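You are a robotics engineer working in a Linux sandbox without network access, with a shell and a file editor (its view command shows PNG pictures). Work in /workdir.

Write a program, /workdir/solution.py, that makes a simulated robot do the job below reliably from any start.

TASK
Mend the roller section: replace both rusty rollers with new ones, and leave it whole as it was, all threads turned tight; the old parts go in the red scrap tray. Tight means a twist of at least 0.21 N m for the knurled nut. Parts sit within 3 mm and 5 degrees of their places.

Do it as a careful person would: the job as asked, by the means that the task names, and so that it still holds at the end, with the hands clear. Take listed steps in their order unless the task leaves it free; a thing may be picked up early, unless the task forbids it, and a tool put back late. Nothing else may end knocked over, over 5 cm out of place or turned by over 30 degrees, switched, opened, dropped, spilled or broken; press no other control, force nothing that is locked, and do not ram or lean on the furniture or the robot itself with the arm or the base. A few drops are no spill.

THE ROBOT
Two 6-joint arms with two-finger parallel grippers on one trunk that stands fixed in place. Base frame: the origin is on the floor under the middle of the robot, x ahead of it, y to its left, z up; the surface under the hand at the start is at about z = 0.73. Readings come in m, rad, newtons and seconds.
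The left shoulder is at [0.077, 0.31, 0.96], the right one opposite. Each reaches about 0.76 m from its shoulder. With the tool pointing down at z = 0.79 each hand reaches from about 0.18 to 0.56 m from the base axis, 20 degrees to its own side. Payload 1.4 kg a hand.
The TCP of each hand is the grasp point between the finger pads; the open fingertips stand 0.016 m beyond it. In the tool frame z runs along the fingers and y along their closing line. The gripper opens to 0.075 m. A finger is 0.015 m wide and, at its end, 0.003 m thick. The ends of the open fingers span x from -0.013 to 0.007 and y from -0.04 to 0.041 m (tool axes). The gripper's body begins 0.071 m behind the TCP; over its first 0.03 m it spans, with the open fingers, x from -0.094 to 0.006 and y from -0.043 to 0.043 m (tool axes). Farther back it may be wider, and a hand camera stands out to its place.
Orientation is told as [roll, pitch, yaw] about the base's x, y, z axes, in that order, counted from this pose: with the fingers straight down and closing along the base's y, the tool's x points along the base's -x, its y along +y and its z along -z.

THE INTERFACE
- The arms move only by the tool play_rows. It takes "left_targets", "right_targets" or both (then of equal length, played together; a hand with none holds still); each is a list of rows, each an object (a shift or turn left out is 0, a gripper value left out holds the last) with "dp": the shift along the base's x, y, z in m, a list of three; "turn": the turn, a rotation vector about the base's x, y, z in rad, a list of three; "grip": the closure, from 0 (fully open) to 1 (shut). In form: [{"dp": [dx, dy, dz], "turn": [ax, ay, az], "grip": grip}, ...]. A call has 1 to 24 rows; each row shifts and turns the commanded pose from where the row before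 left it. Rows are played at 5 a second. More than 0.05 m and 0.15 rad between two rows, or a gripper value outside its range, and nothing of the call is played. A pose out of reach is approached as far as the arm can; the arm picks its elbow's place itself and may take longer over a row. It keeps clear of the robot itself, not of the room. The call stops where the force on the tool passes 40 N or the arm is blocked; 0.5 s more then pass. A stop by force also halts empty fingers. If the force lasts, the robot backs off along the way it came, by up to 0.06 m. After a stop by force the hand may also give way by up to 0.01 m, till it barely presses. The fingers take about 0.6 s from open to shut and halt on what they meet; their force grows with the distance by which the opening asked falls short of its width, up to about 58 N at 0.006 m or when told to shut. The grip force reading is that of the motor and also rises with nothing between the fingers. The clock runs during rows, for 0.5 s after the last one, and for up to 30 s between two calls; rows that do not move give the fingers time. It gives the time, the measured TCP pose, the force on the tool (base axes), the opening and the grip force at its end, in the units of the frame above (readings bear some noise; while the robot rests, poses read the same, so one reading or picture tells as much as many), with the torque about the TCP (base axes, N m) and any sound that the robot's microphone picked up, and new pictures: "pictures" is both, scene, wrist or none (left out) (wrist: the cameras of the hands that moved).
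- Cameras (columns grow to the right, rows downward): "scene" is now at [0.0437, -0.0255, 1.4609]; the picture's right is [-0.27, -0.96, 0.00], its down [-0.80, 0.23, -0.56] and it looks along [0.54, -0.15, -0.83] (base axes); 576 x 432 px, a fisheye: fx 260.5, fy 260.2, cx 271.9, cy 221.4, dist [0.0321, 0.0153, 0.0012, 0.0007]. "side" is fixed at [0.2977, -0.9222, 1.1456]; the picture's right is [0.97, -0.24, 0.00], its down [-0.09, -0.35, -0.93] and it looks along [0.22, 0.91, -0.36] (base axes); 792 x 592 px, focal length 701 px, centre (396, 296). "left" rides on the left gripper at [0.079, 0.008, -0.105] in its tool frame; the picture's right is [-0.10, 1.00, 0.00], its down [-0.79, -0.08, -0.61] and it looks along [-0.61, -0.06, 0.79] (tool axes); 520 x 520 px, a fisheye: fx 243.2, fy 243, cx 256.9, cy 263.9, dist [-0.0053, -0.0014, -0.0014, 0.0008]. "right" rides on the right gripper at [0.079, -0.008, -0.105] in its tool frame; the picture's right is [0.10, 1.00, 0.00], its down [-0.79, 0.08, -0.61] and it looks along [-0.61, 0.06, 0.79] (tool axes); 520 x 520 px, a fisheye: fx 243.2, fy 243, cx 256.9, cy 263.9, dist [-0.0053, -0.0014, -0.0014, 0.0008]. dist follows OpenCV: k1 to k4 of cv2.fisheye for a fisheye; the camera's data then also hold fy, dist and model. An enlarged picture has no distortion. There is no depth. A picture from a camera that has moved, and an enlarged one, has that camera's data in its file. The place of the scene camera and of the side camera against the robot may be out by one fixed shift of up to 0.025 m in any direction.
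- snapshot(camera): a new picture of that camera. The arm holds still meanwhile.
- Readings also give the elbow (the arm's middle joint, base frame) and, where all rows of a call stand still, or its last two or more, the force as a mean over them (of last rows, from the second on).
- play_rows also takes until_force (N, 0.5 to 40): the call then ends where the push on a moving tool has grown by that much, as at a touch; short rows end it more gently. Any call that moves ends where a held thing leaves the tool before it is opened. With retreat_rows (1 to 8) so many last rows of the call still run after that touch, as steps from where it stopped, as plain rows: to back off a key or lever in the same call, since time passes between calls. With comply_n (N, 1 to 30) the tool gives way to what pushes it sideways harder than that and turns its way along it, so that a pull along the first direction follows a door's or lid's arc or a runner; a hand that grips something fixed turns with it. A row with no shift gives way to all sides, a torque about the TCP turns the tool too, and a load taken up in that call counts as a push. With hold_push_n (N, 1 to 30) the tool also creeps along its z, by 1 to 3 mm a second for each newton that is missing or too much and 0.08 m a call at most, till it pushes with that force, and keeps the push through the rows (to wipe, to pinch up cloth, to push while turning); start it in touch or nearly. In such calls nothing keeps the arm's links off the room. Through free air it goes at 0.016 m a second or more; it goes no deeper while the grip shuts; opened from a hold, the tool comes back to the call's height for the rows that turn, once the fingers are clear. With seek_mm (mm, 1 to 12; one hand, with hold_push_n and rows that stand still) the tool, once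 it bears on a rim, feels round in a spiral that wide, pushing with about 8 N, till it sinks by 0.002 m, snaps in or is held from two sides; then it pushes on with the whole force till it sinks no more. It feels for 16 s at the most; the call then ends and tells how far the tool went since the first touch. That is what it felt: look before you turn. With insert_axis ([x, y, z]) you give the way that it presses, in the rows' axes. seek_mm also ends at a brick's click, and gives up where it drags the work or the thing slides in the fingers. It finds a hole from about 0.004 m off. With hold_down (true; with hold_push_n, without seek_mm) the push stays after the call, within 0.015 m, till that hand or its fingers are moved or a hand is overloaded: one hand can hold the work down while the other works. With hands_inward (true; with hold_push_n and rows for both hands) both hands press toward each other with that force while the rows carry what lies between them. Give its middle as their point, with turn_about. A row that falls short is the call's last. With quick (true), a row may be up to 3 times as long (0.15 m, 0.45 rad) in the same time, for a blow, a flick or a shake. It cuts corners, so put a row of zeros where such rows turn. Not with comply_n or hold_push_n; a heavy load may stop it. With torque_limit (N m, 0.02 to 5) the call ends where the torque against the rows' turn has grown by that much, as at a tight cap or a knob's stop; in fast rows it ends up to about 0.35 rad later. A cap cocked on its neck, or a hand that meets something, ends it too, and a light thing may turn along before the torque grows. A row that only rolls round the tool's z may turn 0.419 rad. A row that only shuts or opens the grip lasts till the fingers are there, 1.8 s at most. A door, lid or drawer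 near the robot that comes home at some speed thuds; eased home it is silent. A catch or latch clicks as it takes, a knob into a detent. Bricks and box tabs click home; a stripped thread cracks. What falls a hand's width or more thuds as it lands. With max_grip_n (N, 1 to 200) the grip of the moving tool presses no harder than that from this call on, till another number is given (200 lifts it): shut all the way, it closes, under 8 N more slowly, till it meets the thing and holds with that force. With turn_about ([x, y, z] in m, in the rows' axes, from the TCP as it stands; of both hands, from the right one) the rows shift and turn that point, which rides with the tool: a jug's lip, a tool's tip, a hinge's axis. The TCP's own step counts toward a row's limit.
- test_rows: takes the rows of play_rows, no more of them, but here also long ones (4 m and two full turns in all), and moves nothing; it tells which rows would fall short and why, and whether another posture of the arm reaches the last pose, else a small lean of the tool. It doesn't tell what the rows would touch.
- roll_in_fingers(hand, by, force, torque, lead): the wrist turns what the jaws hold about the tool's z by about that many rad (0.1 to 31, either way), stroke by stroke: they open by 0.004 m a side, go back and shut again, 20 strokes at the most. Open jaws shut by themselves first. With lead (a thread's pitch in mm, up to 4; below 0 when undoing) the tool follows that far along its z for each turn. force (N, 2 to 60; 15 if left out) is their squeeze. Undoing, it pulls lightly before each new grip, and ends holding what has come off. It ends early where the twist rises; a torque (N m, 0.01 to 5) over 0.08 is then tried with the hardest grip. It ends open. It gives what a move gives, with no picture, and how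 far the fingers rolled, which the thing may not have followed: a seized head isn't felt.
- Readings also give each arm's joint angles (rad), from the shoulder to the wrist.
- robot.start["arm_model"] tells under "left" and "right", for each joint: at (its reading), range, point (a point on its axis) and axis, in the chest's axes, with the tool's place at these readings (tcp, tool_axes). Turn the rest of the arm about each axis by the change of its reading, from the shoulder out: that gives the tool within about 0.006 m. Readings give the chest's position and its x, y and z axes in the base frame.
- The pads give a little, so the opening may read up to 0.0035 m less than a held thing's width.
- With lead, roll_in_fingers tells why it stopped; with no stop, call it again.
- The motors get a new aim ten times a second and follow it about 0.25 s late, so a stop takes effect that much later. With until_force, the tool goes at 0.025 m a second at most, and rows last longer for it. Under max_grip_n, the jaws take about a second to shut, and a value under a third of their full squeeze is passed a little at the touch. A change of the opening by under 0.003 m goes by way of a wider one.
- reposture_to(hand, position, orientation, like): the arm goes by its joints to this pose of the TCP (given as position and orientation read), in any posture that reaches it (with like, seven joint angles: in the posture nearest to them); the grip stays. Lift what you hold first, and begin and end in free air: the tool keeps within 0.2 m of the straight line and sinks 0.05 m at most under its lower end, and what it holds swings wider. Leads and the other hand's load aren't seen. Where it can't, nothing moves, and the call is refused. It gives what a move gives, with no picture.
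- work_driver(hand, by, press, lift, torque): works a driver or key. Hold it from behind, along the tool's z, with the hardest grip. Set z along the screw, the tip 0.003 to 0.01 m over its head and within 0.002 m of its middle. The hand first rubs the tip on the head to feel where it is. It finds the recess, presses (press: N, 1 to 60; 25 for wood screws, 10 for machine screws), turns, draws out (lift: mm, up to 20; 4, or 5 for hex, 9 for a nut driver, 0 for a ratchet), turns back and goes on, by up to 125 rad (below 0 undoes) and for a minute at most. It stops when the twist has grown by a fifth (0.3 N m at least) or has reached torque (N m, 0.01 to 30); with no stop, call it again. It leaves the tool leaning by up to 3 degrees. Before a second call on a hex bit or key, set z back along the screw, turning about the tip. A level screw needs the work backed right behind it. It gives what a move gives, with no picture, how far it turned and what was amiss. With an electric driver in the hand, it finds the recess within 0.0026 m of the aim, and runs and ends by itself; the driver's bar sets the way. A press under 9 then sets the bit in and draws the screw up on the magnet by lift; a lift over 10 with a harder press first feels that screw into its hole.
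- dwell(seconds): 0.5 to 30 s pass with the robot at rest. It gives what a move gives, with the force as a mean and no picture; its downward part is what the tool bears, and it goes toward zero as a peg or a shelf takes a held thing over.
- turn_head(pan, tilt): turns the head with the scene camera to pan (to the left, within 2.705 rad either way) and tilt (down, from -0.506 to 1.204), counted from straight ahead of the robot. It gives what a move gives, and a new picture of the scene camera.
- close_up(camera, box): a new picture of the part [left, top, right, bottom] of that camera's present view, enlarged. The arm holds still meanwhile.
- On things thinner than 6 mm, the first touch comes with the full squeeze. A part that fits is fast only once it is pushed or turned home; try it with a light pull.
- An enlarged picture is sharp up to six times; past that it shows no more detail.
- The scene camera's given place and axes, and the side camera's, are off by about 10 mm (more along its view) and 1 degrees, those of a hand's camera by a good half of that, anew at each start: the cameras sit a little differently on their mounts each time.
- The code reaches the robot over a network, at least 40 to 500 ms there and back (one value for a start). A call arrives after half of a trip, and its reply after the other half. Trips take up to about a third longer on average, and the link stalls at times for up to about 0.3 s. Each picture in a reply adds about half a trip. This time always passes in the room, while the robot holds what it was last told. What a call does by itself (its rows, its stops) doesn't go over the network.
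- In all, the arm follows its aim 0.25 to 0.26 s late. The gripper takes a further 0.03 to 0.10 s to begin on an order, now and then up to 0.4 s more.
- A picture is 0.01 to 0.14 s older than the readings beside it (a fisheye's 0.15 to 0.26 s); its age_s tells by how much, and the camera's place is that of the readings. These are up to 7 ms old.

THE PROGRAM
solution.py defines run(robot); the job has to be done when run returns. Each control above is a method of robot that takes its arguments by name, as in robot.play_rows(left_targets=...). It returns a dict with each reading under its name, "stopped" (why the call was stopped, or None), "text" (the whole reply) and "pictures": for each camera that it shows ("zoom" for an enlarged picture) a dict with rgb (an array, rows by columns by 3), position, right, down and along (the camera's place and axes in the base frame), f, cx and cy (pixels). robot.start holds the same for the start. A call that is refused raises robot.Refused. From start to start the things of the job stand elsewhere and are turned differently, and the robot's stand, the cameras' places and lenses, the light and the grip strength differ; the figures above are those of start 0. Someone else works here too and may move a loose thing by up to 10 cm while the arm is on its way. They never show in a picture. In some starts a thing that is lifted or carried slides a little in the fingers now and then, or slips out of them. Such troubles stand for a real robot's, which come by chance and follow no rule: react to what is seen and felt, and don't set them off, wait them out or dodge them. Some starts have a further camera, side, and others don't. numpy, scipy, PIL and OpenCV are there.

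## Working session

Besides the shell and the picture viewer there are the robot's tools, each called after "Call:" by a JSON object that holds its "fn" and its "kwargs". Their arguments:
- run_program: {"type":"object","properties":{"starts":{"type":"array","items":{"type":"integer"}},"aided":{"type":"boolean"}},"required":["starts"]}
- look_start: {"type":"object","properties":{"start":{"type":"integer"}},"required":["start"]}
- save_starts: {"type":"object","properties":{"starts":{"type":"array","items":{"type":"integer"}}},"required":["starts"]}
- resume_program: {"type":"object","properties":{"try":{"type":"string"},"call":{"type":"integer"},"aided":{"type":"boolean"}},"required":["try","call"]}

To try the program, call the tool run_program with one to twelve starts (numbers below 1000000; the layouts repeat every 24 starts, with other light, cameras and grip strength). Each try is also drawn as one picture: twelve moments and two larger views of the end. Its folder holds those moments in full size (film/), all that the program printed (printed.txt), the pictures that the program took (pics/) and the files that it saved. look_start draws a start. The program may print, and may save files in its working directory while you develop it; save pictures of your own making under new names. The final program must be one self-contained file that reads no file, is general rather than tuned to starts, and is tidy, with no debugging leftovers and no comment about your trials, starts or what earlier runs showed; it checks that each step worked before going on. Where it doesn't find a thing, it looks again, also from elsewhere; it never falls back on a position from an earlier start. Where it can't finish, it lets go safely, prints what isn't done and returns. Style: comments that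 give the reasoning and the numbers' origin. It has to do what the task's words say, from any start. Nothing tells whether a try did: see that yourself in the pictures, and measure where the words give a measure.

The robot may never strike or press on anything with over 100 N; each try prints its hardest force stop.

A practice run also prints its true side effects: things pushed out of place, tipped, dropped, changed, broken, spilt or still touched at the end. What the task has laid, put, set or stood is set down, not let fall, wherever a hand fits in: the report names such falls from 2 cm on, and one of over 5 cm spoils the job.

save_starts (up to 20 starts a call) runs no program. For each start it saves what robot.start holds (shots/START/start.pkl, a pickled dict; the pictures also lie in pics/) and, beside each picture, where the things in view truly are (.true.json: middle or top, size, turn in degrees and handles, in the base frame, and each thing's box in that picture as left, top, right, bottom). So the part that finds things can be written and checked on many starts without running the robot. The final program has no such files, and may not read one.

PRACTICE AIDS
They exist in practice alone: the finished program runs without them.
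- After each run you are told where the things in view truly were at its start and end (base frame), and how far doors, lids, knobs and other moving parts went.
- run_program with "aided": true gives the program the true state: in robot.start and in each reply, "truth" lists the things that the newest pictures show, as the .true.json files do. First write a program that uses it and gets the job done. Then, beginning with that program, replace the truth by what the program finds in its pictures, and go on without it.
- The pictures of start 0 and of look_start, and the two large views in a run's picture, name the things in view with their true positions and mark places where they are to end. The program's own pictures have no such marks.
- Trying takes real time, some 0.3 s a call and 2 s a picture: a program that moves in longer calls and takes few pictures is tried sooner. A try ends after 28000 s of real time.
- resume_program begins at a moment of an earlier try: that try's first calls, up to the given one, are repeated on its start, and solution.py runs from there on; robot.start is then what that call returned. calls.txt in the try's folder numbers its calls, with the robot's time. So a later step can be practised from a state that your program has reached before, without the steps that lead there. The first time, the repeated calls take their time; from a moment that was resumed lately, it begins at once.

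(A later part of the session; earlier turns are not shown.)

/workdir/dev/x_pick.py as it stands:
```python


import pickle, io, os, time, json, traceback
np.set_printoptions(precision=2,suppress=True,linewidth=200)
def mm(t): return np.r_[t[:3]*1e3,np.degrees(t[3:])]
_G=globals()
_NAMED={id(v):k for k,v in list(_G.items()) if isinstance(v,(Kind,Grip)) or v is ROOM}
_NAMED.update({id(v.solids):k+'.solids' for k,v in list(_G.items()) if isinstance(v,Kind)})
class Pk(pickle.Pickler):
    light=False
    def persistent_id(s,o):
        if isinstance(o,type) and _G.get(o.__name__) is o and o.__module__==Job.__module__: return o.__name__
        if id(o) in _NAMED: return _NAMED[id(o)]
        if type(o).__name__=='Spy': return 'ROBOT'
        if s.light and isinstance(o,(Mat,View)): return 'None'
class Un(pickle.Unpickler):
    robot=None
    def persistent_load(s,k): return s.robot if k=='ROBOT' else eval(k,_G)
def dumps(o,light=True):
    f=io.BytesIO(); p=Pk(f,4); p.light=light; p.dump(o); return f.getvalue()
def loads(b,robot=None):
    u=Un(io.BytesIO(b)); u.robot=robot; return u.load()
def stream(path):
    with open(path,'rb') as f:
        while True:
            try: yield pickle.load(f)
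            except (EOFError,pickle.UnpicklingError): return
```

```bash
cd /workdir && cat src/p58_bench.py
```

```text
class GiveUp(Exception):
    """A step can't be done."""


class Bench:
    """What is known of the things on the table, and the looking that keeps it true."""

    # The square of the table that the arms can reach.
    MIDDLE, HALF = np.array([0.45, 0.08]), 0.7

    def __init__(self, robot):
        self.robot = robot
        self.arms = [Arm(robot, name) for name in ("right", "left")]
        self.out = list(self.arms)
        self.fixtures, self.things, self.spares, self.reserved = [ROOM], [], [], {}
        self.frame, self.mat = None, None
        self.scene_fix = np.eye(4)
        self.setbacks = 0

    def bodies(self, *without):
        return [b for b in self.fixtures + [t for t in self.things if not t.lost] if b not in without]

    def all_of(self, kind):
        return [t for t in self.things if t.kind is kind]

    def varied(self, choices):
        """The choices in an order that changes with each setback, so that a new try looks from elsewhere."""
        return np.roll(choices, -self.setbacks)

    def travel(self, arm, q, width=None):
        run_up = arm.run_up(q)
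        arm.follow(route(arm, run_up[0], max(arm.width, width or 0), self.bodies(arm.held)) + run_up[1:], width=width)

    def stow(self, arm):
        """Swings an arm out to its own side, where it is clear of the other one and of the scene camera's view."""
        if arm in self.out:
            yaw = np.sign(arm.chain.base[1]) * np.radians(75)
            place = arm.chain.base + rot(Z * yaw) @ (0.33, 0, 0.08)
            self.travel(arm, arm.cal.angles(pose(place, tool_axes(yaw, 0.26))))
            self.out.remove(arm)

    def go(self, arm, T, width=None):
        """Takes a tool to a pose over the table; only one arm is there at a time."""
        for other in self.arms:
            if other is not arm:
                self.stow(other)
        self.out = [arm]
        self.travel(arm, arm.cal.angles(T), width)

    def enlarged(self, whole, points):
        pixels = whole.project(points)
        corners = np.clip([pixels.min(0), pixels.max(0)], 0, np.array(whole.rgb.shape[1::-1]) - 1).astype(int)
        view = View(self.robot.close_up(camera="scene", box=corners.ravel().tolist())["pictures"]["zoom"])
        view.T = self.scene_fix @ view.T
        return view

    def scene(self):
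        """The whole table from the head, and enlarged views of its right, middle and left."""
        for arm in self.arms:
            self.stow(arm)
        whole = View(self.robot.turn_head(pan=float(self.varied((0.1, -0.1, 0.3))[0]), tilt=1.0)["pictures"]["scene"])
        whole.T = self.scene_fix @ whole.T
        return [whole] + [self.enlarged(whole, [(x, y, TABLE_Z) for x in (0.15, 0.45, 0.8) for y in ys])
                          for ys in ((-0.65, -0.15), (-0.25, 0.3), (0.2, 0.8))]

    def find_section(self, views):
        """Finds the section by its yellow bars. That it stands level on the table also corrects the scene camera."""
        score, F = TopView(views, TABLE_Z + 0.06, self.MIDDLE, self.HALF).matches(FRAME_PATTERN, HALF_TURN, 1)[0]
        F[2, 3] = TABLE_Z
        if F[:2, 0] @ F[:2, 3] < 0:
            F = F @ turned(Z * np.pi)
        view = self.enlarged(views[0], apply(F, [(u, v, 0.03) for u in (-0.16, 0.16) for v in (-0.22, 0.22)]))
        fixed = [Body(frame_solids(), F)] + [Thing(BAR, F @ seat, True) for seat in BAR_SEATS]
        motion, share, _ = fit(view, fixed, [], F[:3, 3], spread((0.012, 0.012, 0.015), (1, 1, 2)))
        F = motion @ F
        rust = [colour_share(view, Thing(OLD_ROLLER, F @ seat), []) for seat in ROLLER_SEATS]
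        if score < 0.35 or share < 0.4 or sorted(rust)[2] < 0.3:
            raise Setback("the roller section was not found")
        parts = [Thing(OLD_ROLLER if r >= sorted(rust)[2] else NEW_ROLLER, F @ seat, True)
                 for r, seat in zip(rust, ROLLER_SEATS)]
        parts += [Thing(kind, F @ seat, True) for kind, seats in ((BAR, BAR_SEATS), (NUT, NUT_SEATS)) for seat in seats]
        frame = Body(frame_solids(), F)
        motion = fit(view, [frame, *parts], [], F[:3, 3], spread(0.005, 1), np.zeros(6))[0]
        F = motion @ F
        level = moved(np.eye(4), np.r_[0, 0, 0, np.cross(F[:3, 2], Z)], view.T[:3, 3])
        level = raised(level, TABLE_Z - apply(level, F[:3, 3])[2])
        for body in (frame, *parts):
            body.home = body.T = level @ motion @ body.T
        for each in views:
            each.T = level @ each.T
        self.scene_fix, self.frame = level @ self.scene_fix, frame
        self.fixtures, self.things = [ROOM, frame], parts

    def survey(self):
        views = self.scene()
        self.find_section(views)
        self.mat = Mat(views, self.MIDDLE, self.HALF)
        # The leaflet stands behind the section and faces the robot; it is only an obstacle.
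        top = TopView(views, TABLE_Z, apply(self.frame.T, (0.18, 0, 0)), 0.4, self.bodies(ROOM))
        score, T = top.matches(LEAFLET_PATTERN, heading(self.frame.T[:3, 0]) + np.radians(np.arange(-24, 25, 3)), 1)[0]
        if score > 0.3:
            self.fixtures.append(Body(leaflet_solids(), T))
        loose = [Thing(kind, self.frame.T, lost=True) for kind in (TRAY, CRADLE, NEW_ROLLER, NEW_ROLLER)]
        self.things += loose
        self.spares = loose[2:]
        # Spares and their cradle may cover each other, so what was missed gets a second look.
        for thing in 2 * loose:
            if thing.lost:
                self.spot(thing, views, self.MIDDLE, self.HALF)
        self.mat.survey(self.bodies(ROOM))

    def others(self, thing):
        """What may hide a thing in a picture."""
        return self.bodies(thing, ROOM) + [arm.body() for arm in self.out]

    def empty_seats(self, thing):
        """The places in the section that such a thing fits and that no other one fills."""
        seats = {NUT_GRIP: NUT_SEATS, BAR_GRIP: BAR_SEATS, ROLLER_GRIP: ROLLER_SEATS}.get(thing.kind.grip, [])
        taken = [t.T[:3, 3] for t in self.things if t.kind.grip is thing.kind.grip and t is not thing and not t.lost]
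        return [T for T in (self.frame.T @ seat for seat in seats)
                if all(np.linalg.norm(place - T[:3, 3]) > 0.02 for place in taken)]

    def spot(self, thing, views, centre, half):
        """Hunts for a thing in these views; True if it was found. What it may lie in or on hides nothing."""
        beneath = [t for t in self.things if t.kind.bed and t is not thing and not t.lost]
        known = [body for body in self.others(thing) if body not in beneath]
        T = hunt(views, thing.kind, known, beneath, centre, half, self.mat)
        if T is not None:
            thing.T, thing.lost = T, False
        return T is not None

    def spot_seated(self, thing, view):
        """Whether the view shows a part in one of its seats; a nut may stand higher on its stud."""
        for seat in self.empty_seats(thing):
            T, share = refine(view, Thing(thing.kind, raised(seat, 0.003 * (thing.kind is NUT))), self.others(thing),
                              ON_STUD if thing.kind is NUT else None)
            if share > 0.6 and np.linalg.norm(T[:2, 3] - seat[:2, 3]) < 0.004 and T[2, 3] - seat[2, 3] < 0.011:
                thing.T, thing.lost, thing.seated = T, False, thing.kind is NUT
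                return True
        return False

    def look(self, arm, mount=False):
        """A picture from a hand. The frame, where it shows, corrects the arm's calibration."""
        view = arm.look()
        if mount and not arm.learn_mount(view):
            raise Setback("the fingers were not seen")
        seated = [t for t in self.things if t.seated]
        exact = [self.frame] + [t for t in seated if t.kind is BAR]
        rough = [t for t in seated if t not in exact]
        view.placed = arm.learn_pose(view, exact, rough, self.bodies(ROOM, *exact, *rough))
        return view

    def look_at(self, point, swing, arm=None, mount=False):
        arm = arm or self.nearest_arm(point)
        T = vantage(arm, point, swing, self.bodies())
        if T is None:
            raise Setback("there is no place to look from")
        self.go(arm, T, FULL_OPENING)
        return self.look(arm, mount)

    def calibrate(self, arm):
        """Views of the section from three sides tell the arm's errors apart, and may show what it hid before."""
        arm.cal = Calibration(arm.chain, arm.cal.mount)
        for i, swing in enumerate(self.varied((0.0, 0.9, -0.9))):
            view = self.look_at(self.frame.T[:3, 3], swing, arm, i == 0)
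            if not view.placed:
                raise Setback(f"the {arm.name} hand's camera did not find the section")
            for thing in self.things:
                if thing.lost and thing.kind is not CRADLE and i > 0:
                    self.spot(thing, [view], self.frame.T[:3, 3], 0.35)

    def nearest_arm(self, point):
        return min(self.arms, key=lambda arm: np.linalg.norm(point - arm.chain.base))

    def locate(self, view, thing):
        """Brings a thing's place up to date from a hand's view; a loose one may have been moved by a hand's width."""
        T, share = refine(view, thing, self.others(thing), ON_STUD if thing.seated and thing.kind is NUT else None)
        if share < 0.65 and not thing.seated and self.spot(thing, [view], thing.T[:3, 3], 0.28):
            found, better = refine(view, thing, self.others(thing))
            T, share = (found if better else thing.T, 1.0) if better >= share else (T, share)
        if not share:
            thing.lost, thing.seated = True, False
            raise Setback(f"the {thing.kind.name} is not where it was")
        thing.T = T

    def changes(self, view, point, but):
        """Whether the view shows that one of the loose things around a point has been moved, which is noted."""
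        changed = False
        for thing in self.things:
            before, others = thing.T, self.others(thing)
            if thing is but or thing.seated or thing.lost or np.linalg.norm(before[:3, 3] - point) > 0.3:
                continue
            if len(showing(view, thing, others)) > 100:
                T, share = refine(view, thing, others)
                if share > 0.6:
                    thing.T = T
                elif colour_share(view, thing, others) < 0.85:
                    self.spot(thing, [view], before[:3, 3], 0.26)
                # A fit is the less exact the farther off the thing is, and the cradle's edges are faint.
                doubt = 0.004 + 0.04 * np.linalg.norm(before[:3, 3] - view.T[:3, 3]) + 0.012 * (thing.kind is CRADLE)
                if apart(before, thing) > doubt:
                    changed = True
                else:
                    thing.T = before
        return changed

    def search(self, thing):
        """Looks for a thing if it is lost: around its last place, from the head, then all over the mat."""
        def found_near(point, swing):
            view = self.look_at(point, swing)
            return self.spot_seated(thing, view) or self.spot(thing, [view], point, 0.35)

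        if not thing.lost or any(found_near(thing.T[:3, 3], swing) for swing in self.varied((0.0, 0.8, -0.8))):
            return
        if self.spot(thing, self.scene(), self.MIDDLE, self.HALF):
            return
        places = [apply(self.frame.T, (u, v, 0)) for v in (-0.4, -0.15, 0.15, 0.4) for u in (-0.15, 0.1)]
        if not any(found_near(place, 0.0) for place in places):
            raise GiveUp(f"a {thing.kind.name} could not be found")

    def check_grasp(self, arm):
        """Measures how the held thing sits in the fingers, and returns the view. The fingers keep it centred and
        square between them; it has slid only if a wider search fits clearly better than its last place does."""
        thing, view = arm.held, self.look(arm)
        tool, others = arm.tool, self.others(thing)
        skew = np.cross(thing.T[:3, 0], unit(np.cross(tool[:3, 1], np.cross(thing.T[:3, 0], tool[:3, 1]))))
        thing.T = moved(thing.T, np.r_[0, 0, 0, skew])
        thing.T = pose(-tool[:3, 1] * apply(inv(tool), thing.T[:3, 3])[1]) @ thing.T
        best = np.eye(4), 0.0
        for scale, first, margin in ((0.5, np.zeros(6), 0), (1, None, 0.06), (2.5, None, 0.12)):
            root = scale * spread(*thing.kind.grip.slide, tool) + spread(0.0006, 0.4, tool)
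            root[:3] += np.cross(root[3:].T, thing.T[:3, 3] - tool[:3, 3]).T
            motion, share, _ = fit(view, [thing], others, thing.T[:3, 3], root, first)
            if share - margin > best[1]:
                best = motion, share - margin
            if best[1] > 0.8:
                break
        if best[1] < 0.35:
            raise Setback(f"the {thing.kind.name} does not show in the fingers as it should")
        thing.T = best[0] @ thing.T
        arm.carry(thing)
        return view
```

```bash
cd /workdir && cat src/p60_job.py; cat dev/x_tail.py; cat dev/mk.sh
```

```text
def feel_in(arm, goal):
    """Takes the held part past the ledges over its seat by touch, since the pictures may mislead by more than its
    play. It dabs where the seat most likely is; each dab that is stopped rules out the places around it. Returns
    the goal as corrected."""
    thing, level = arm.held, rot(Z * heading(goal[:3, 0]))
    # Where the seat may truly be: along the part, which is the way that the camera looks, across it, and turned.
    seats = np.random.default_rng(0).standard_t(5, (1500, 3)) * (0.002, 0.0009, 0.004)
    belief, drift = np.ones(len(seats)), np.zeros(3)

    def at(offset, height):
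        return moved(goal, np.r_[level @ (*offset[:2], height), 0, 0, offset[2]])

    for ledge, reach, play in thing.kind.grip.ledges:
        nearness = np.exp(-0.5 * (((seats[:400, None] - seats) / np.minimum(play, (0.002, 0.002, 0.006))) ** 2).sum(2))
        top = ledge
        for count in range(30):
            aim = seats[(nearness @ belief).argmax()]
            over, under = (at(aim - drift, ledge + height) @ inv(arm.grasp) for height in (0.002, -0.007))
            arm.follow(arm.run_up(arm.cal.angles(over)) + arm.line(over, under, 0.015), 1, free=False)
            arm.rest()
            off = between(goal, thing.T)
            landed, height = np.r_[off[:3] @ level[:, :2], off[5]], off[2] + reach * abs(thing.T[2, 0])
            fits = np.exp(-np.linalg.norm((seats - landed) / play, axis=1) ** 4)
            DAB(arm, thing, aim, drift, landed, height, ledge)
            if height < top - 0.003:
                belief *= fits + 0.05
                break
            # A dab that is stopped also tells the ledge's height better than a picture, and where the arm drifts.
            belief *= 1 - 0.95 * fits
            top = np.clip(height, top, ledge + 0.003)
            drift += (landed - aim) / min(count + 1.4, 3)
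        else:
            raise Setback(f"the {thing.kind.name} did not find its seat")
    return at(np.average(seats, 0, belief) - drift, 0)


class Job(Bench):
    """The moves of the repair. Each step starts from what is known, so that it can be begun again at any point."""

    def attempt(self, step, *args):
        """Does a step, with new tries after setbacks."""
        for self.setbacks in range(8):
            try:
                if self.setbacks:
                    self.recover()
                return step(*args)
            except Setback as setback:
                reason = str(setback)
        raise GiveUp(reason)

    def recover(self):
        """Brings the working hand into free air, with its load if it still has it."""
        for arm in self.out:
            arm.rest()
            if arm.held and not arm.held.kind.grip.fits(arm.width):
                arm.held.lost = True
                arm.carry(None)
            if not arm.held and arm.reply[arm.name + "_gripper_force"] > 5:
                arm.set_width(min(arm.width + 0.018, FULL_OPENING))
            if arm.tool[2, 3] < TABLE_Z + 0.12:
                above, height = lifted(arm, arm.q, 0.05), arm.tool[2, 3]
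                try:
                    arm.follow(route(arm, above, arm.width, []) + arm.run_up(above))
                finally:
                    if arm.held and arm.tool[2, 3] < min(height + 0.015, TABLE_Z + 0.11):
                        # What keeps the load from rising also bears it.
                        arm.held.lost = True
                        arm.carry(None)

    def holder(self, thing):
        return next((arm for arm in self.arms if arm.held is thing), None)

    def reach(self, arm, thing, T):
        """Puts the open fingers around a thing at the tool pose T, which follows the thing if that is a little off.
        False if something has been moved by more, so that the way has to be planned anew."""
        grip, before = thing.kind.grip, thing.T
        self.go(arm, T @ BACK, grip.opening)
        view = self.look(arm)
        if not thing.seated or thing.kind is NUT:
            self.locate(view, thing)
        if miss(before, thing.T, grip.span) > 0.006 or self.changes(view, T[:3, 3], thing):
            return False
        T = thing.T @ inv(before) @ T
        arm.settle(T @ BACK, 0.004, 0.03)
        arm.glide(T, 0.04)
        if miss(arm.tool, T, 0.03) < 0.008:
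            arm.settle(T, 0.002, 0.03, 2)
        if miss(arm.tool, T, 0.03) > 0.005:
            raise Setback(f"the fingers did not get around the {thing.kind.name}")
        return True

    def seize(self, arm, thing):
        """Grips a thing and lifts it clear; one that sticks is let be."""
        grip, start, was = thing.kind.grip, arm.tool, (thing.T, thing.seated)
        arm.set_width(0.0)
        if not grip.fits(arm.width):
            raise Setback(f"the fingers did not close on the {thing.kind.name}")
        arm.carry(thing)
        thing.seated = False
        arm.glide(raised(arm.tool, grip.lift), 0.03, free=False)
        arm.rest()
        if thing.T[2, 3] - was[0][2, 3] < 0.35 * grip.lift:
            arm.glide(start, 0.03, free=False)
            self.let_go(arm, grip)
            thing.T, thing.seated = was
            raise Setback(f"the {thing.kind.name} sticks")
        self.check_grasp(arm)

    def in_section(self, thing, T):
        return clearance(T[None], thing.kind.grip.balls, [self.frame])[0] < 0.004

    def lower(self, arm, goals, costs):
        """Sets the held thing down at the best of some poses. False if none is in reach, and None if something
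        there has been moved. A place where it doesn't go down is kept free from then on."""
        thing, grip = arm.held, arm.held.kind.grip
        cost = strain(arm, goals @ inv(arm.grasp), grip, self.bodies(thing), costs)
        if not np.isfinite(cost.min()):
            return False
        goal = goals[cost.argmin()]
        above = raised(goal, grip.lift)
        self.go(arm, above @ inv(arm.grasp))
        if self.changes(self.check_grasp(arm), goal[:3, 3], thing):
            return None
        if self.in_section(thing, goal):
            goal = feel_in(arm, goal)
        else:
            arm.settle(above @ inv(arm.grasp), 0.003, grip.span)
        arm.glide(raised(goal, -0.002) @ inv(arm.grasp), 0.025, free=False, rest=1)
        arm.glide(raised(goal, -0.002) @ inv(arm.grasp), 0.025, free=False, push=3.0)
        arm.rest()
        if thing.T[2, 3] - goal[2, 3] > 0.005:
            self.reserved[object()] = thing.at(goal)
            raise Setback(f"the {thing.kind.name} did not go down into its place")
        return True

    def let_go(self, arm, grip):
        arm.carry(None)
        arm.set_width(grip.opening)
        arm.glide(arm.tool @ BACK, 0.06)

    def places(self, thing, step=0.015, turn=15):
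        """Free places on the mat for a thing; near ones are the cheaper."""
        kept_free = [body for owner, body in self.reserved.items() if owner is not thing]
        poses, costs = spots(thing, self.mat, self.bodies(thing) + kept_free, step, turn)
        costs += 5 * np.linalg.norm(poses[:, :3, 3] - thing.T[:3, 3], axis=1)
        costs += 20 * np.maximum(0, np.min([np.linalg.norm(poses[:, :2, 3] - arm.chain.base[:2], axis=1)
                                            for arm in self.arms], 0) - 0.45)
        costs += 0.5 * (1 - poses[:, :3, 0] @ thing.T[:3, 0])
        kept = np.argsort(costs)[:300]
        return poses[kept], costs[kept]

    def plan(self, thing, goals, costs):
        """The arm and the tool pose to take a thing with, and where that arm is to put it: at the goals if one arm
        can do it all, else at a stop from which either can take it on."""
        grip, obstacles = thing.kind.grip, self.bodies(thing)
        thing.T = raised(thing.T, max(0, TABLE_Z + thing.kind.rest - thing.T[2, 3]))
        options = []
        for arm in self.arms:
            cost, tools = best_holds(arm, grip, thing.T[None], [0], goals, obstacles)
            cost += costs + (arm not in self.out)
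            options.append((cost.min(), arm, tools[cost.argmin()], goals, costs))
        # A way that strains the arm badly is worse than a second pick, which counts as 6.
        if min(option[0] for option in options) > 12:
            stops, onward = self.places(thing, 0.04, 30)
            empty = self.empty_seats(thing) if grip is ROLLER_GRIP else []
            stops, onward = np.array([*stops, *empty]), np.r_[onward, np.zeros(len(empty))]
            onward += 6 + np.min([best_holds(arm, grip, goals, costs, stops, obstacles)[0] for arm in self.arms], 0)
            for arm in self.arms:
                cost, tools = best_holds(arm, grip, thing.T[None], [0], stops, obstacles)
                options.append(((cost + onward).min(), arm, tools[(cost + onward).argmin()], stops, onward))
        best = min(options, key=lambda option: option[0])
        if not np.isfinite(best[0]):
            raise Setback(f"no way was found to move the {thing.kind.name}")
        return best[1:]

    def move(self, thing, choose_goals, done):
        """Takes a thing toward the poses that `choose_goals` gives with their costs, until it is seen to be `done`."""
        grip = thing.kind.grip
        for _ in range(10):
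            self.search(thing)
            arm = self.holder(thing)
            if arm is None and done(thing):
                return
            stops, costs = goals, _ = choose_goals(thing)
            if arm is None:
                arm, T, stops, costs = self.plan(thing, goals, costs)
                if not self.reach(arm, thing, T):
                    continue
                self.seize(arm, thing)
            down = self.lower(arm, *variants(grip, stops, costs))
            if down is False:
                down = self.lower(arm, *variants(grip, *self.places(thing, 0.03, 30)))
            if down is False:
                raise Setback(f"the {thing.kind.name} can't be set down as it is held")
            if down:
                self.let_go(arm, grip)
                self.locate(self.look(arm), thing)
        raise Setback(f"the {thing.kind.name} did not get to its place")

    def reserve(self, bars):
        """Keeps places free for both bars, lest the first one or a nut is parked where it leaves no room."""
        options = []
        for bar in bars:
            poses, costs = self.places(bar)
            others = self.bodies(bar, *self.all_of(NUT))
            costs += np.min([best_holds(arm, BAR_GRIP, bar.T[None], [0], poses, others)[0] for arm in self.arms], 0)
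            options.append((poses, np.minimum(costs, 99)))
        (firsts, first_costs), (seconds, second_costs) = options
        gaps = np.array([clearance(seconds, BAR_GRIP.balls, [bars[0].at(T)], 0.06) for T in firsts])
        total = first_costs[:, None] + second_costs + np.where(gaps > 0.02, (0.025 / gaps.clip(0.02)) ** 2, 99)
        i, j = np.unravel_index(total.argmin(), total.shape)
        self.reserved = {bars[0]: bars[0].at(firsts[i]), bars[1]: bars[1].at(seconds[j])}

    def park(self, thing):
        """Lays a part on the mat, clear of the section."""
        def parked(thing):
            return not self.in_section(thing, thing.T) and thing.T[2, 3] < TABLE_Z + thing.kind.rest + 0.008

        self.move(thing, self.places, parked)
        self.reserved.pop(thing, None)

    def scrap(self, roller):
        tray, olds = self.all_of(TRAY)[0], self.all_of(OLD_ROLLER)

        def inside(thing):
            """Both ends of the axle are within the walls and under their rim."""
            return np.all(np.abs(apply(inv(tray.T) @ thing.T, (-0.1 * X, 0.1 * X))) < (0.121, 0.076, 0.04))

        def goals(thing):
            poses, costs = tray_places(self.arms, tray, self.bodies(thing), not any(map(inside, olds)))
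            if not len(poses):
                raise Setback("there is no room in the tray")
            return poses, costs

        if self.holder(roller) is None:
            self.search(tray)
            self.locate(self.look_at(tray.T[:3, 3], self.varied((0.0, 0.6, -0.6))[0]), tray)
        self.move(roller, goals, inside)

    def seat(self, part):
        """Puts a part in its place in the section and makes sure that it sits there."""
        self.move(part, lambda thing: (thing.home[None], np.zeros(1)), lambda thing: misfit(thing) < 1)
        part.seated = True
        if part.kind is BAR:
            part.T = part.home

    def wrench(self, nut):
        options = [(*turning(arm, nut.home[:3, 3], self.bodies(nut)), arm) for arm in self.arms]
        merit, grasp, window, arm = max(options, key=lambda option: option[0] + (option[3] in self.out))
        if grasp is None:
            raise GiveUp("a nut is out of reach")
        return Wrench(arm, nut, grasp, window)

    def wrench_on(self, nut):
        """A hand around a nut that is on its stud."""
        wrench = self.wrench(nut)
        if not self.reach(wrench.arm, nut, wrench.nut_at(wrench.middle, wrench.turns) @ wrench.grasp):
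            raise Setback("the nut is not as it was")
        wrench.gauge()
        return wrench

    def take_off(self, nut):
        self.search(nut)
        if nut.seated:
            wrench = self.wrench_on(nut)
            wrench.undo()
            self.check_grasp(wrench.arm)
        self.park(nut)

    def put_on(self, nut):
        """Brings a nut to its stud and starts it on the thread."""
        wrench = self.wrench(nut)
        arm = wrench.arm
        if self.holder(nut) is None:
            cost = strain(arm, nut.T @ NUT_GRIP.alike @ wrench.grasp, NUT_GRIP, self.bodies(nut))
            nut.T = nut.T @ NUT_GRIP.alike[cost.argmin()]
            if not self.reach(arm, nut, nut.T @ wrench.grasp):
                raise Setback("the nut has been moved")
            self.seize(arm, nut)
        starts = np.array([wrench.nut_at(a, THREAD_TURNS) for a in np.linspace(wrench.middle, wrench.last, 4)])
        if not self.lower(arm, starts, 0.1 * np.arange(4)):
            raise Setback("the nut can't be brought over its stud")
        self.check_grasp(arm)
        off = nut.T[:3, 3] - starts[0, :3, 3]
        if off[2] > 0.003 or abs(off @ arm.tool[:3, 1]) > 0.003:
            raise Setback("the nut did not slip over its stud")
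        arm.carry(None)
        nut.seated, wrench.turns = True, THREAD_TURNS
        return wrench

    def screw_on(self, nut):
        self.search(nut)
        wrench = self.wrench_on(nut) if nut.seated else self.put_on(nut)
        wrench.do_up()
        wrench.swing(wrench.middle)
        wrench.arm.glide(wrench.arm.tool @ BACK, 0.06)
        self.locate(self.look(wrench.arm), nut)
        if misfit(nut) > 0.8:
            self.wrench_on(nut).undo()
            raise Setback("the nut jammed above its seat")

    def steps(self):
        """The repair as (what is to be done, step, arguments); the parts are known after the first step."""
        yield "find the parts", self.survey
        for arm in sorted(self.arms, key=lambda arm: -np.linalg.norm(self.frame.T[:3, 3] - arm.chain.base)):
            yield "measure the arms", self.calibrate, arm
        for thing in self.spares + self.all_of(TRAY):
            yield "find the parts", self.search, thing
        nuts, bars, olds = (self.all_of(kind) for kind in (NUT, BAR, OLD_ROLLER))
        yield "find room for the bars", self.reserve, bars
        for nut in nuts:
            yield "take the nuts off", self.take_off, nut
        for bar in bars:
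            yield "take the bars off", self.park, bar
        for old in olds:
            yield "put the rusty rollers in the tray", self.scrap, old
        if self.spares[0].home is None:
            # The seats are in the order of v, so the spares' ways don't cross.
            self.spares.sort(key=lambda spare: apply(inv(self.frame.T), spare.T[:3, 3])[1])
        for spare, old in zip(self.spares, olds):
            spare.home = old.home
            yield "fit the new rollers", self.seat, spare
        for bar in bars[::-1]:
            yield "put the bars back", self.seat, bar
        for nut in nuts[::-1]:
            yield "screw the nuts tight", self.screw_on, nut
        for arm in self.arms:
            yield "clear the hands", self.stow, arm


def run(robot):
    job = Job(robot)
    for task, *step in job.steps():
        try:
            job.attempt(*step)
        except GiveUp as reason:
            print(f"Not done: could not {task} ({reason}).")
            return


OUT=open('out.txt','w'); CALLS=open('calls.pkl','wb'); STATES=open('states.pkl','wb')
class S: shares=[]; n=0; t=0; job=None; truth=[]; F=None; tag=''; cpu=time.process_time(); last={}
def P(*a): print('[%d %.0f]'%(S.n,S.t),*a,file=OUT); OUT.flush()
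class Spy:
    def __init__(s,r): s._r=r; s.start=r.start; s.Refused=r.Refused
    def __getattr__(s,name):
        def f(**k):
            r=getattr(s._r,name)(**k); S.n+=1; S.t=r.get('time',S.t)
            if r.get('truth'): S.truth=r['truth']
            if 'left_position' in r: S.last=r
            pickle.dump(dict(n=S.n,name=name,tag=S.tag,args=k,r={a:b for a,b in r.items() if a!='pictures'},pics={c:{a:(b if a!='rgb' else cv2.imencode('.png',b)[1]) for a,b in p.items()} for c,p in r.get('pictures',{}).items()}),CALLS); CALLS.flush()
            odd=[a for a in r if a not in s.start and 'allow a turn' not in a and 'of its own' not in a and a not in ('taken','stops so far') and a not in('stopped','truth','pictures','text') and 'mean' not in a]
            if r.get('stopped') or odd: P('   !',(r.get('stopped') or '')[:130],[(a,r[a]) for a in odd])
            return r
        return f
def state(what,**k): pickle.dump(dict(n=S.n,what=what,job=dumps(S.job),**k),STATES); STATES.flush()
TN={'nut':'knurled nut','bar':'guide bar','rusty roller':'rusty roller','new roller':'steel roller','scrap tray':'red scrap tray','cradle':'roller cradle'}
def inF(T):
    A=inv(S.job.frame.T)@T; return np.r_[A[:3,3]*1e3,np.degrees(wrap(heading(A[:3,0]),np.pi)),np.degrees(np.arcsin(A[2,0]))].round(1)
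def terr(thing):
    if S.F is None:
        b=[t for t in S.truth if t['name']=='guide bar']
        if len(b)==2 and all(t.seated for t in S.job.all_of(BAR)):
            c=np.mean([t['centre'] for t in b],0); F=pose((c[0],c[1],0.73),rot(Z*np.radians(b[0]['yaw']+90)))
            S.F=F if F[:3,0]@S.job.frame.T[:3,0]>0 else F@turned(Z*np.pi)
        if S.F is None: return ''
    T=S.F@inv(S.job.frame.T)@thing.T
    c=[t for t in S.truth if t['name']==TN[thing.kind.name] and 'centre' in t]
    if not c: return ''
    t=min(c,key=lambda t:np.linalg.norm(T[:3,3]-t['centre']))
    return 'err %s yaw %.1f tilt(true) %.1f'%(((T[:3,3]-t['centre'])@S.F[:3,:3]*1e3).round(1),np.degrees(wrap(heading(T[:3,0])-np.radians(t['yaw']+90),np.pi)) if thing.kind is not NUT else 0,t.get('tilt',0))
def hook(cls,name):
    def deco(g):
        f=getattr(cls,name); h=lambda *a,**k:g(f,*a,**k); h.__name__=name; setattr(cls,name,h)
    return deco
_fit=fit
def fit(*a,**k):
    r=_fit(*a,**k); S.share=r[1]; S.shares.append(r[1]); return r
@hook(Bench,'look')
def _(f,s,arm,*a,**k):
    state('look',arm=arm.name); T=arm.tool; v=f(s,arm,*a,**k)
    P('  look',arm.name[0],'placed %.2f'%S.share if v.placed else 'unplaced %.2f'%S.share,mm(between(T,arm.tool)).round(1)); return v
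@hook(Bench,'locate')
def _(f,s,view,t):
    T=t.T; S.shares=[]; r=f(s,view,t); P('  locate',t.kind.name,'/'.join('%.0f'%(100*x) for x in S.shares),inF(t.T),'moved',mm(between(T,t.T)).round(1),terr(t)); state('located',arm=s.out[0].name); return r
@hook(Bench,'changes')
def _(f,s,*a):
    b=[t.T for t in s.things]; r=f(s,*a)
    for T,t in zip(b,s.things):
        if T is not t.T: P('  CHANGE',t.kind.name,inF(T),'->',inF(t.T),terr(t))
    return r
@hook(Bench,'check_grasp')
def _(f,s,arm,*a,**k):
    g=arm.grasp; S.shares=[]; r=f(s,arm,*a,**k); P('  grasp',arm.held.kind.name,'/'.join('%.0f'%(100*x) for x in S.shares[2:]),'w %.1f'%(arm.width*1e3),inF(arm.held.T),'slid',mm(between(g,arm.grasp)).round(1),terr(arm.held)); state('grasp',arm=arm.name); return r
@hook(Bench,'survey')
def _(f,s):
    f(s); P(' frame',s.frame.T[:3,3]*1e3,np.degrees(heading(s.frame.T[:3,0])).round(1),'leaflet',[inF(b.T) for b in s.fixtures[2:]])
    for t in s.things:
        if not t.seated: P('  ',t.kind.name,'LOST' if t.lost else inF(t.T),terr(t))
@hook(Bench,'search')
def _(f,s,t):
    if t.lost: P(' SEARCH',t.kind.name); f(s,t); P(' found',inF(t.T),terr(t))
@hook(Job,'plan')
def _(f,s,thing,goals,costs):
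    r=f(s,thing,goals,costs); H=inv(thing.T)@r[1]
    P(' plan %s[%s off%.0f p%.0f t%.0f%s]'%(thing.kind.name,r[0].name[0],H[0,3]*1e3,np.degrees(np.arcsin(r[1][:3,2]@thing.T[:3,0])),np.degrees(np.arcsin(r[1][2,1])),'' if r[2] is goals else ' VIA')); return r
@hook(Job,'reach')
def _(f,s,arm,thing,T):
    b=thing.T; r=f(s,arm,thing,T)
    P(' reach',r,mm(between(thing.T@inv(b)@T,arm.tool)).round(1) if r else ''); return r
@hook(Job,'lower')
def _(f,s,arm,*a,**k):
    t=arm.held; r='failed'
    try: r=f(s,arm,*a,**k); return r
    finally: P(' lower',r,inF(t.T),'F',arm.reply[arm.name+'_contact_force'])
@hook(Job,'wrench')
def _(f,s,*a):
    w=f(s,*a); P(' turn[%s lean%.0f win%.0f]'%(w.arm.name[0],np.degrees(np.arccos(-w.grasp[2,2])),np.degrees(w.last-w.first))); return w
@hook(Wrench,'stroke')
def _(f,s,*a,**k):
    r=f(s,*a,**k); n=s.arm.name; rp=s.arm.reply
    P('  stroke','%.2f'%s.turns,'w %.1f'%(s.arm.width*1e3),'G',rp[n+'_gripper_force'],'Tz',rp[n+'_torque'][2],'F',rp[n+'_contact_force'],'at',(((s.arm.tool@inv(s.grasp))[:3,3]-s.nut.home[:3,3])*1e3).round(1)); return r
@hook(Setback,'__init__')
def _(f,s,*a):
    if 'torque' not in a[0]: P('SETBACK',a[0][:90])
    return f(s,*a)
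@hook(Wrench,'comes_off')
def _(f,s):
    z=s.arm.tool[2,3]; g=s.arm.glide; zs=[]
    def spy(*a,**k): g(*a,**k); zs.append((round((s.arm.tool[2,3]-z)*1e3,1),s.arm.reply[s.arm.name+'_contact_force'][2]))
    s.arm.glide=spy
    try: r=f(s)
    finally: del s.arm.glide
    P('  pull',r,*['%.1f mm %.0f N;'%q for q in zs]); return r
def run(robot):
    r=Spy(robot); first=0; S.truth=robot.start.get('truth',[])
    cfg=json.load(open('/workdir/dev/cfg.json'))
    if robot.start.get('time',1)==0 and 'arm_model' in robot.start and not cfg.get('resume') and not cfg.get('state'): job=Job(r)
    elif cfg.get('state'):
        run_,n,what=cfg['state']; job=loads([s for s in stream(f'/workdir/runs/{run_}/states.pkl') if s['n']==n and s['what']==what][-1]['job'],r); S.n=n; first=99
        S.F=[c for c in stream(f'/workdir/runs/{run_}/check.pkl')][-1]['F']; job.mat=loads(open(f'/workdir/runs/{run_}/mat.pkl','rb').read())
        for a in job.arms:
            if not hasattr(a,'sent'):
                a.sent=a.chain.forward(a.chain.at)[0]; a.lead=np.array([-1,1])[:,None]*np.array([0.0055,0.022,0.013,0.014,0.014,0.01])
                for c in stream(f'/workdir/runs/{run_}/calls.pkl'):
                    if c['n']<=n and c['name']=='play_rows':
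                        for x in c['args'].get(a.name+'_targets',[]): a.sent=moved(a.sent,np.r_[x['dp'],x['turn']].round(4))
    else:
        run_,first=cfg['resume']; c=[c for c in stream(f'/workdir/runs/{run_}/check.pkl') if c['step']==first][0]
        job=loads(c['job'],r); S.n,S.t,S.F=c['n'],c['t'],c['F']
        if job.mat is None and first>0: job.mat=loads(open(f'/workdir/runs/{run_}/mat.pkl','rb').read())
    S.job=job; CK=open('check.pkl','wb')
    try:
        for i,(task,*step) in enumerate(job.steps()):
            if i<first: continue
            if i>=cfg.get('until',99): break
            if job.mat and not os.path.exists('mat.pkl'):
                v,job.mat.views=job.mat.views,None; open('mat.pkl','wb').write(dumps(job.mat,False)); job.mat.views=v
            pickle.dump(dict(step=i,n=S.n,t=S.t,F=S.F,job=dumps(job)),CK); CK.flush()
            S.tag=task; P('STEP',i,step[0].__name__,*[a.kind.name for a in step[1:] if isinstance(a,Thing)],'cpu %.0f'%(time.process_time()-S.cpu))
            job.attempt(*step)
        if 'extra' in _G: extra(job)
        P('DONE')
    except GiveUp as e: P('GIVEUP',task,e); print('GIVEUP',task,e)
    except Exception: P(traceback.format_exc()); print('EXC')
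def DAB(arm,thing,aim,drift,landed,height,ledge):
    k=(1e3,1e3,57.3); P('   dab %.0f'%(ledge*1e3),'aim',(aim*k).round(1),'drift',(drift*k).round(1),'at',(landed*k).round(1),'h %.1f'%(height*1e3),'tilt %.1f'%np.degrees(thing.T[2,0]),'F',arm.reply[arm.name+'_contact_force'])
#!/bin/bash
# mk.sh 'json cfg' [extra files] : dev build ; mk.sh final : clean build
cd /workdir; parts=$(for p in p10_geom p20_fit p15_parts p17_grip p25_find p30_kin p40_arm p50_plan p55_nut p58_bench p60_job; do echo src/$p.py; done)
if [ "$1" = final ]; then cat $parts > solution.py; else echo "${1:-{\}}" > dev/cfg.json; shift; cat $parts dev/x_pick.py dev/x_tail.py "$@" > solution.py; fi
python3 -c "compile(open('solution.py').read(),'s','exec')"; date
```

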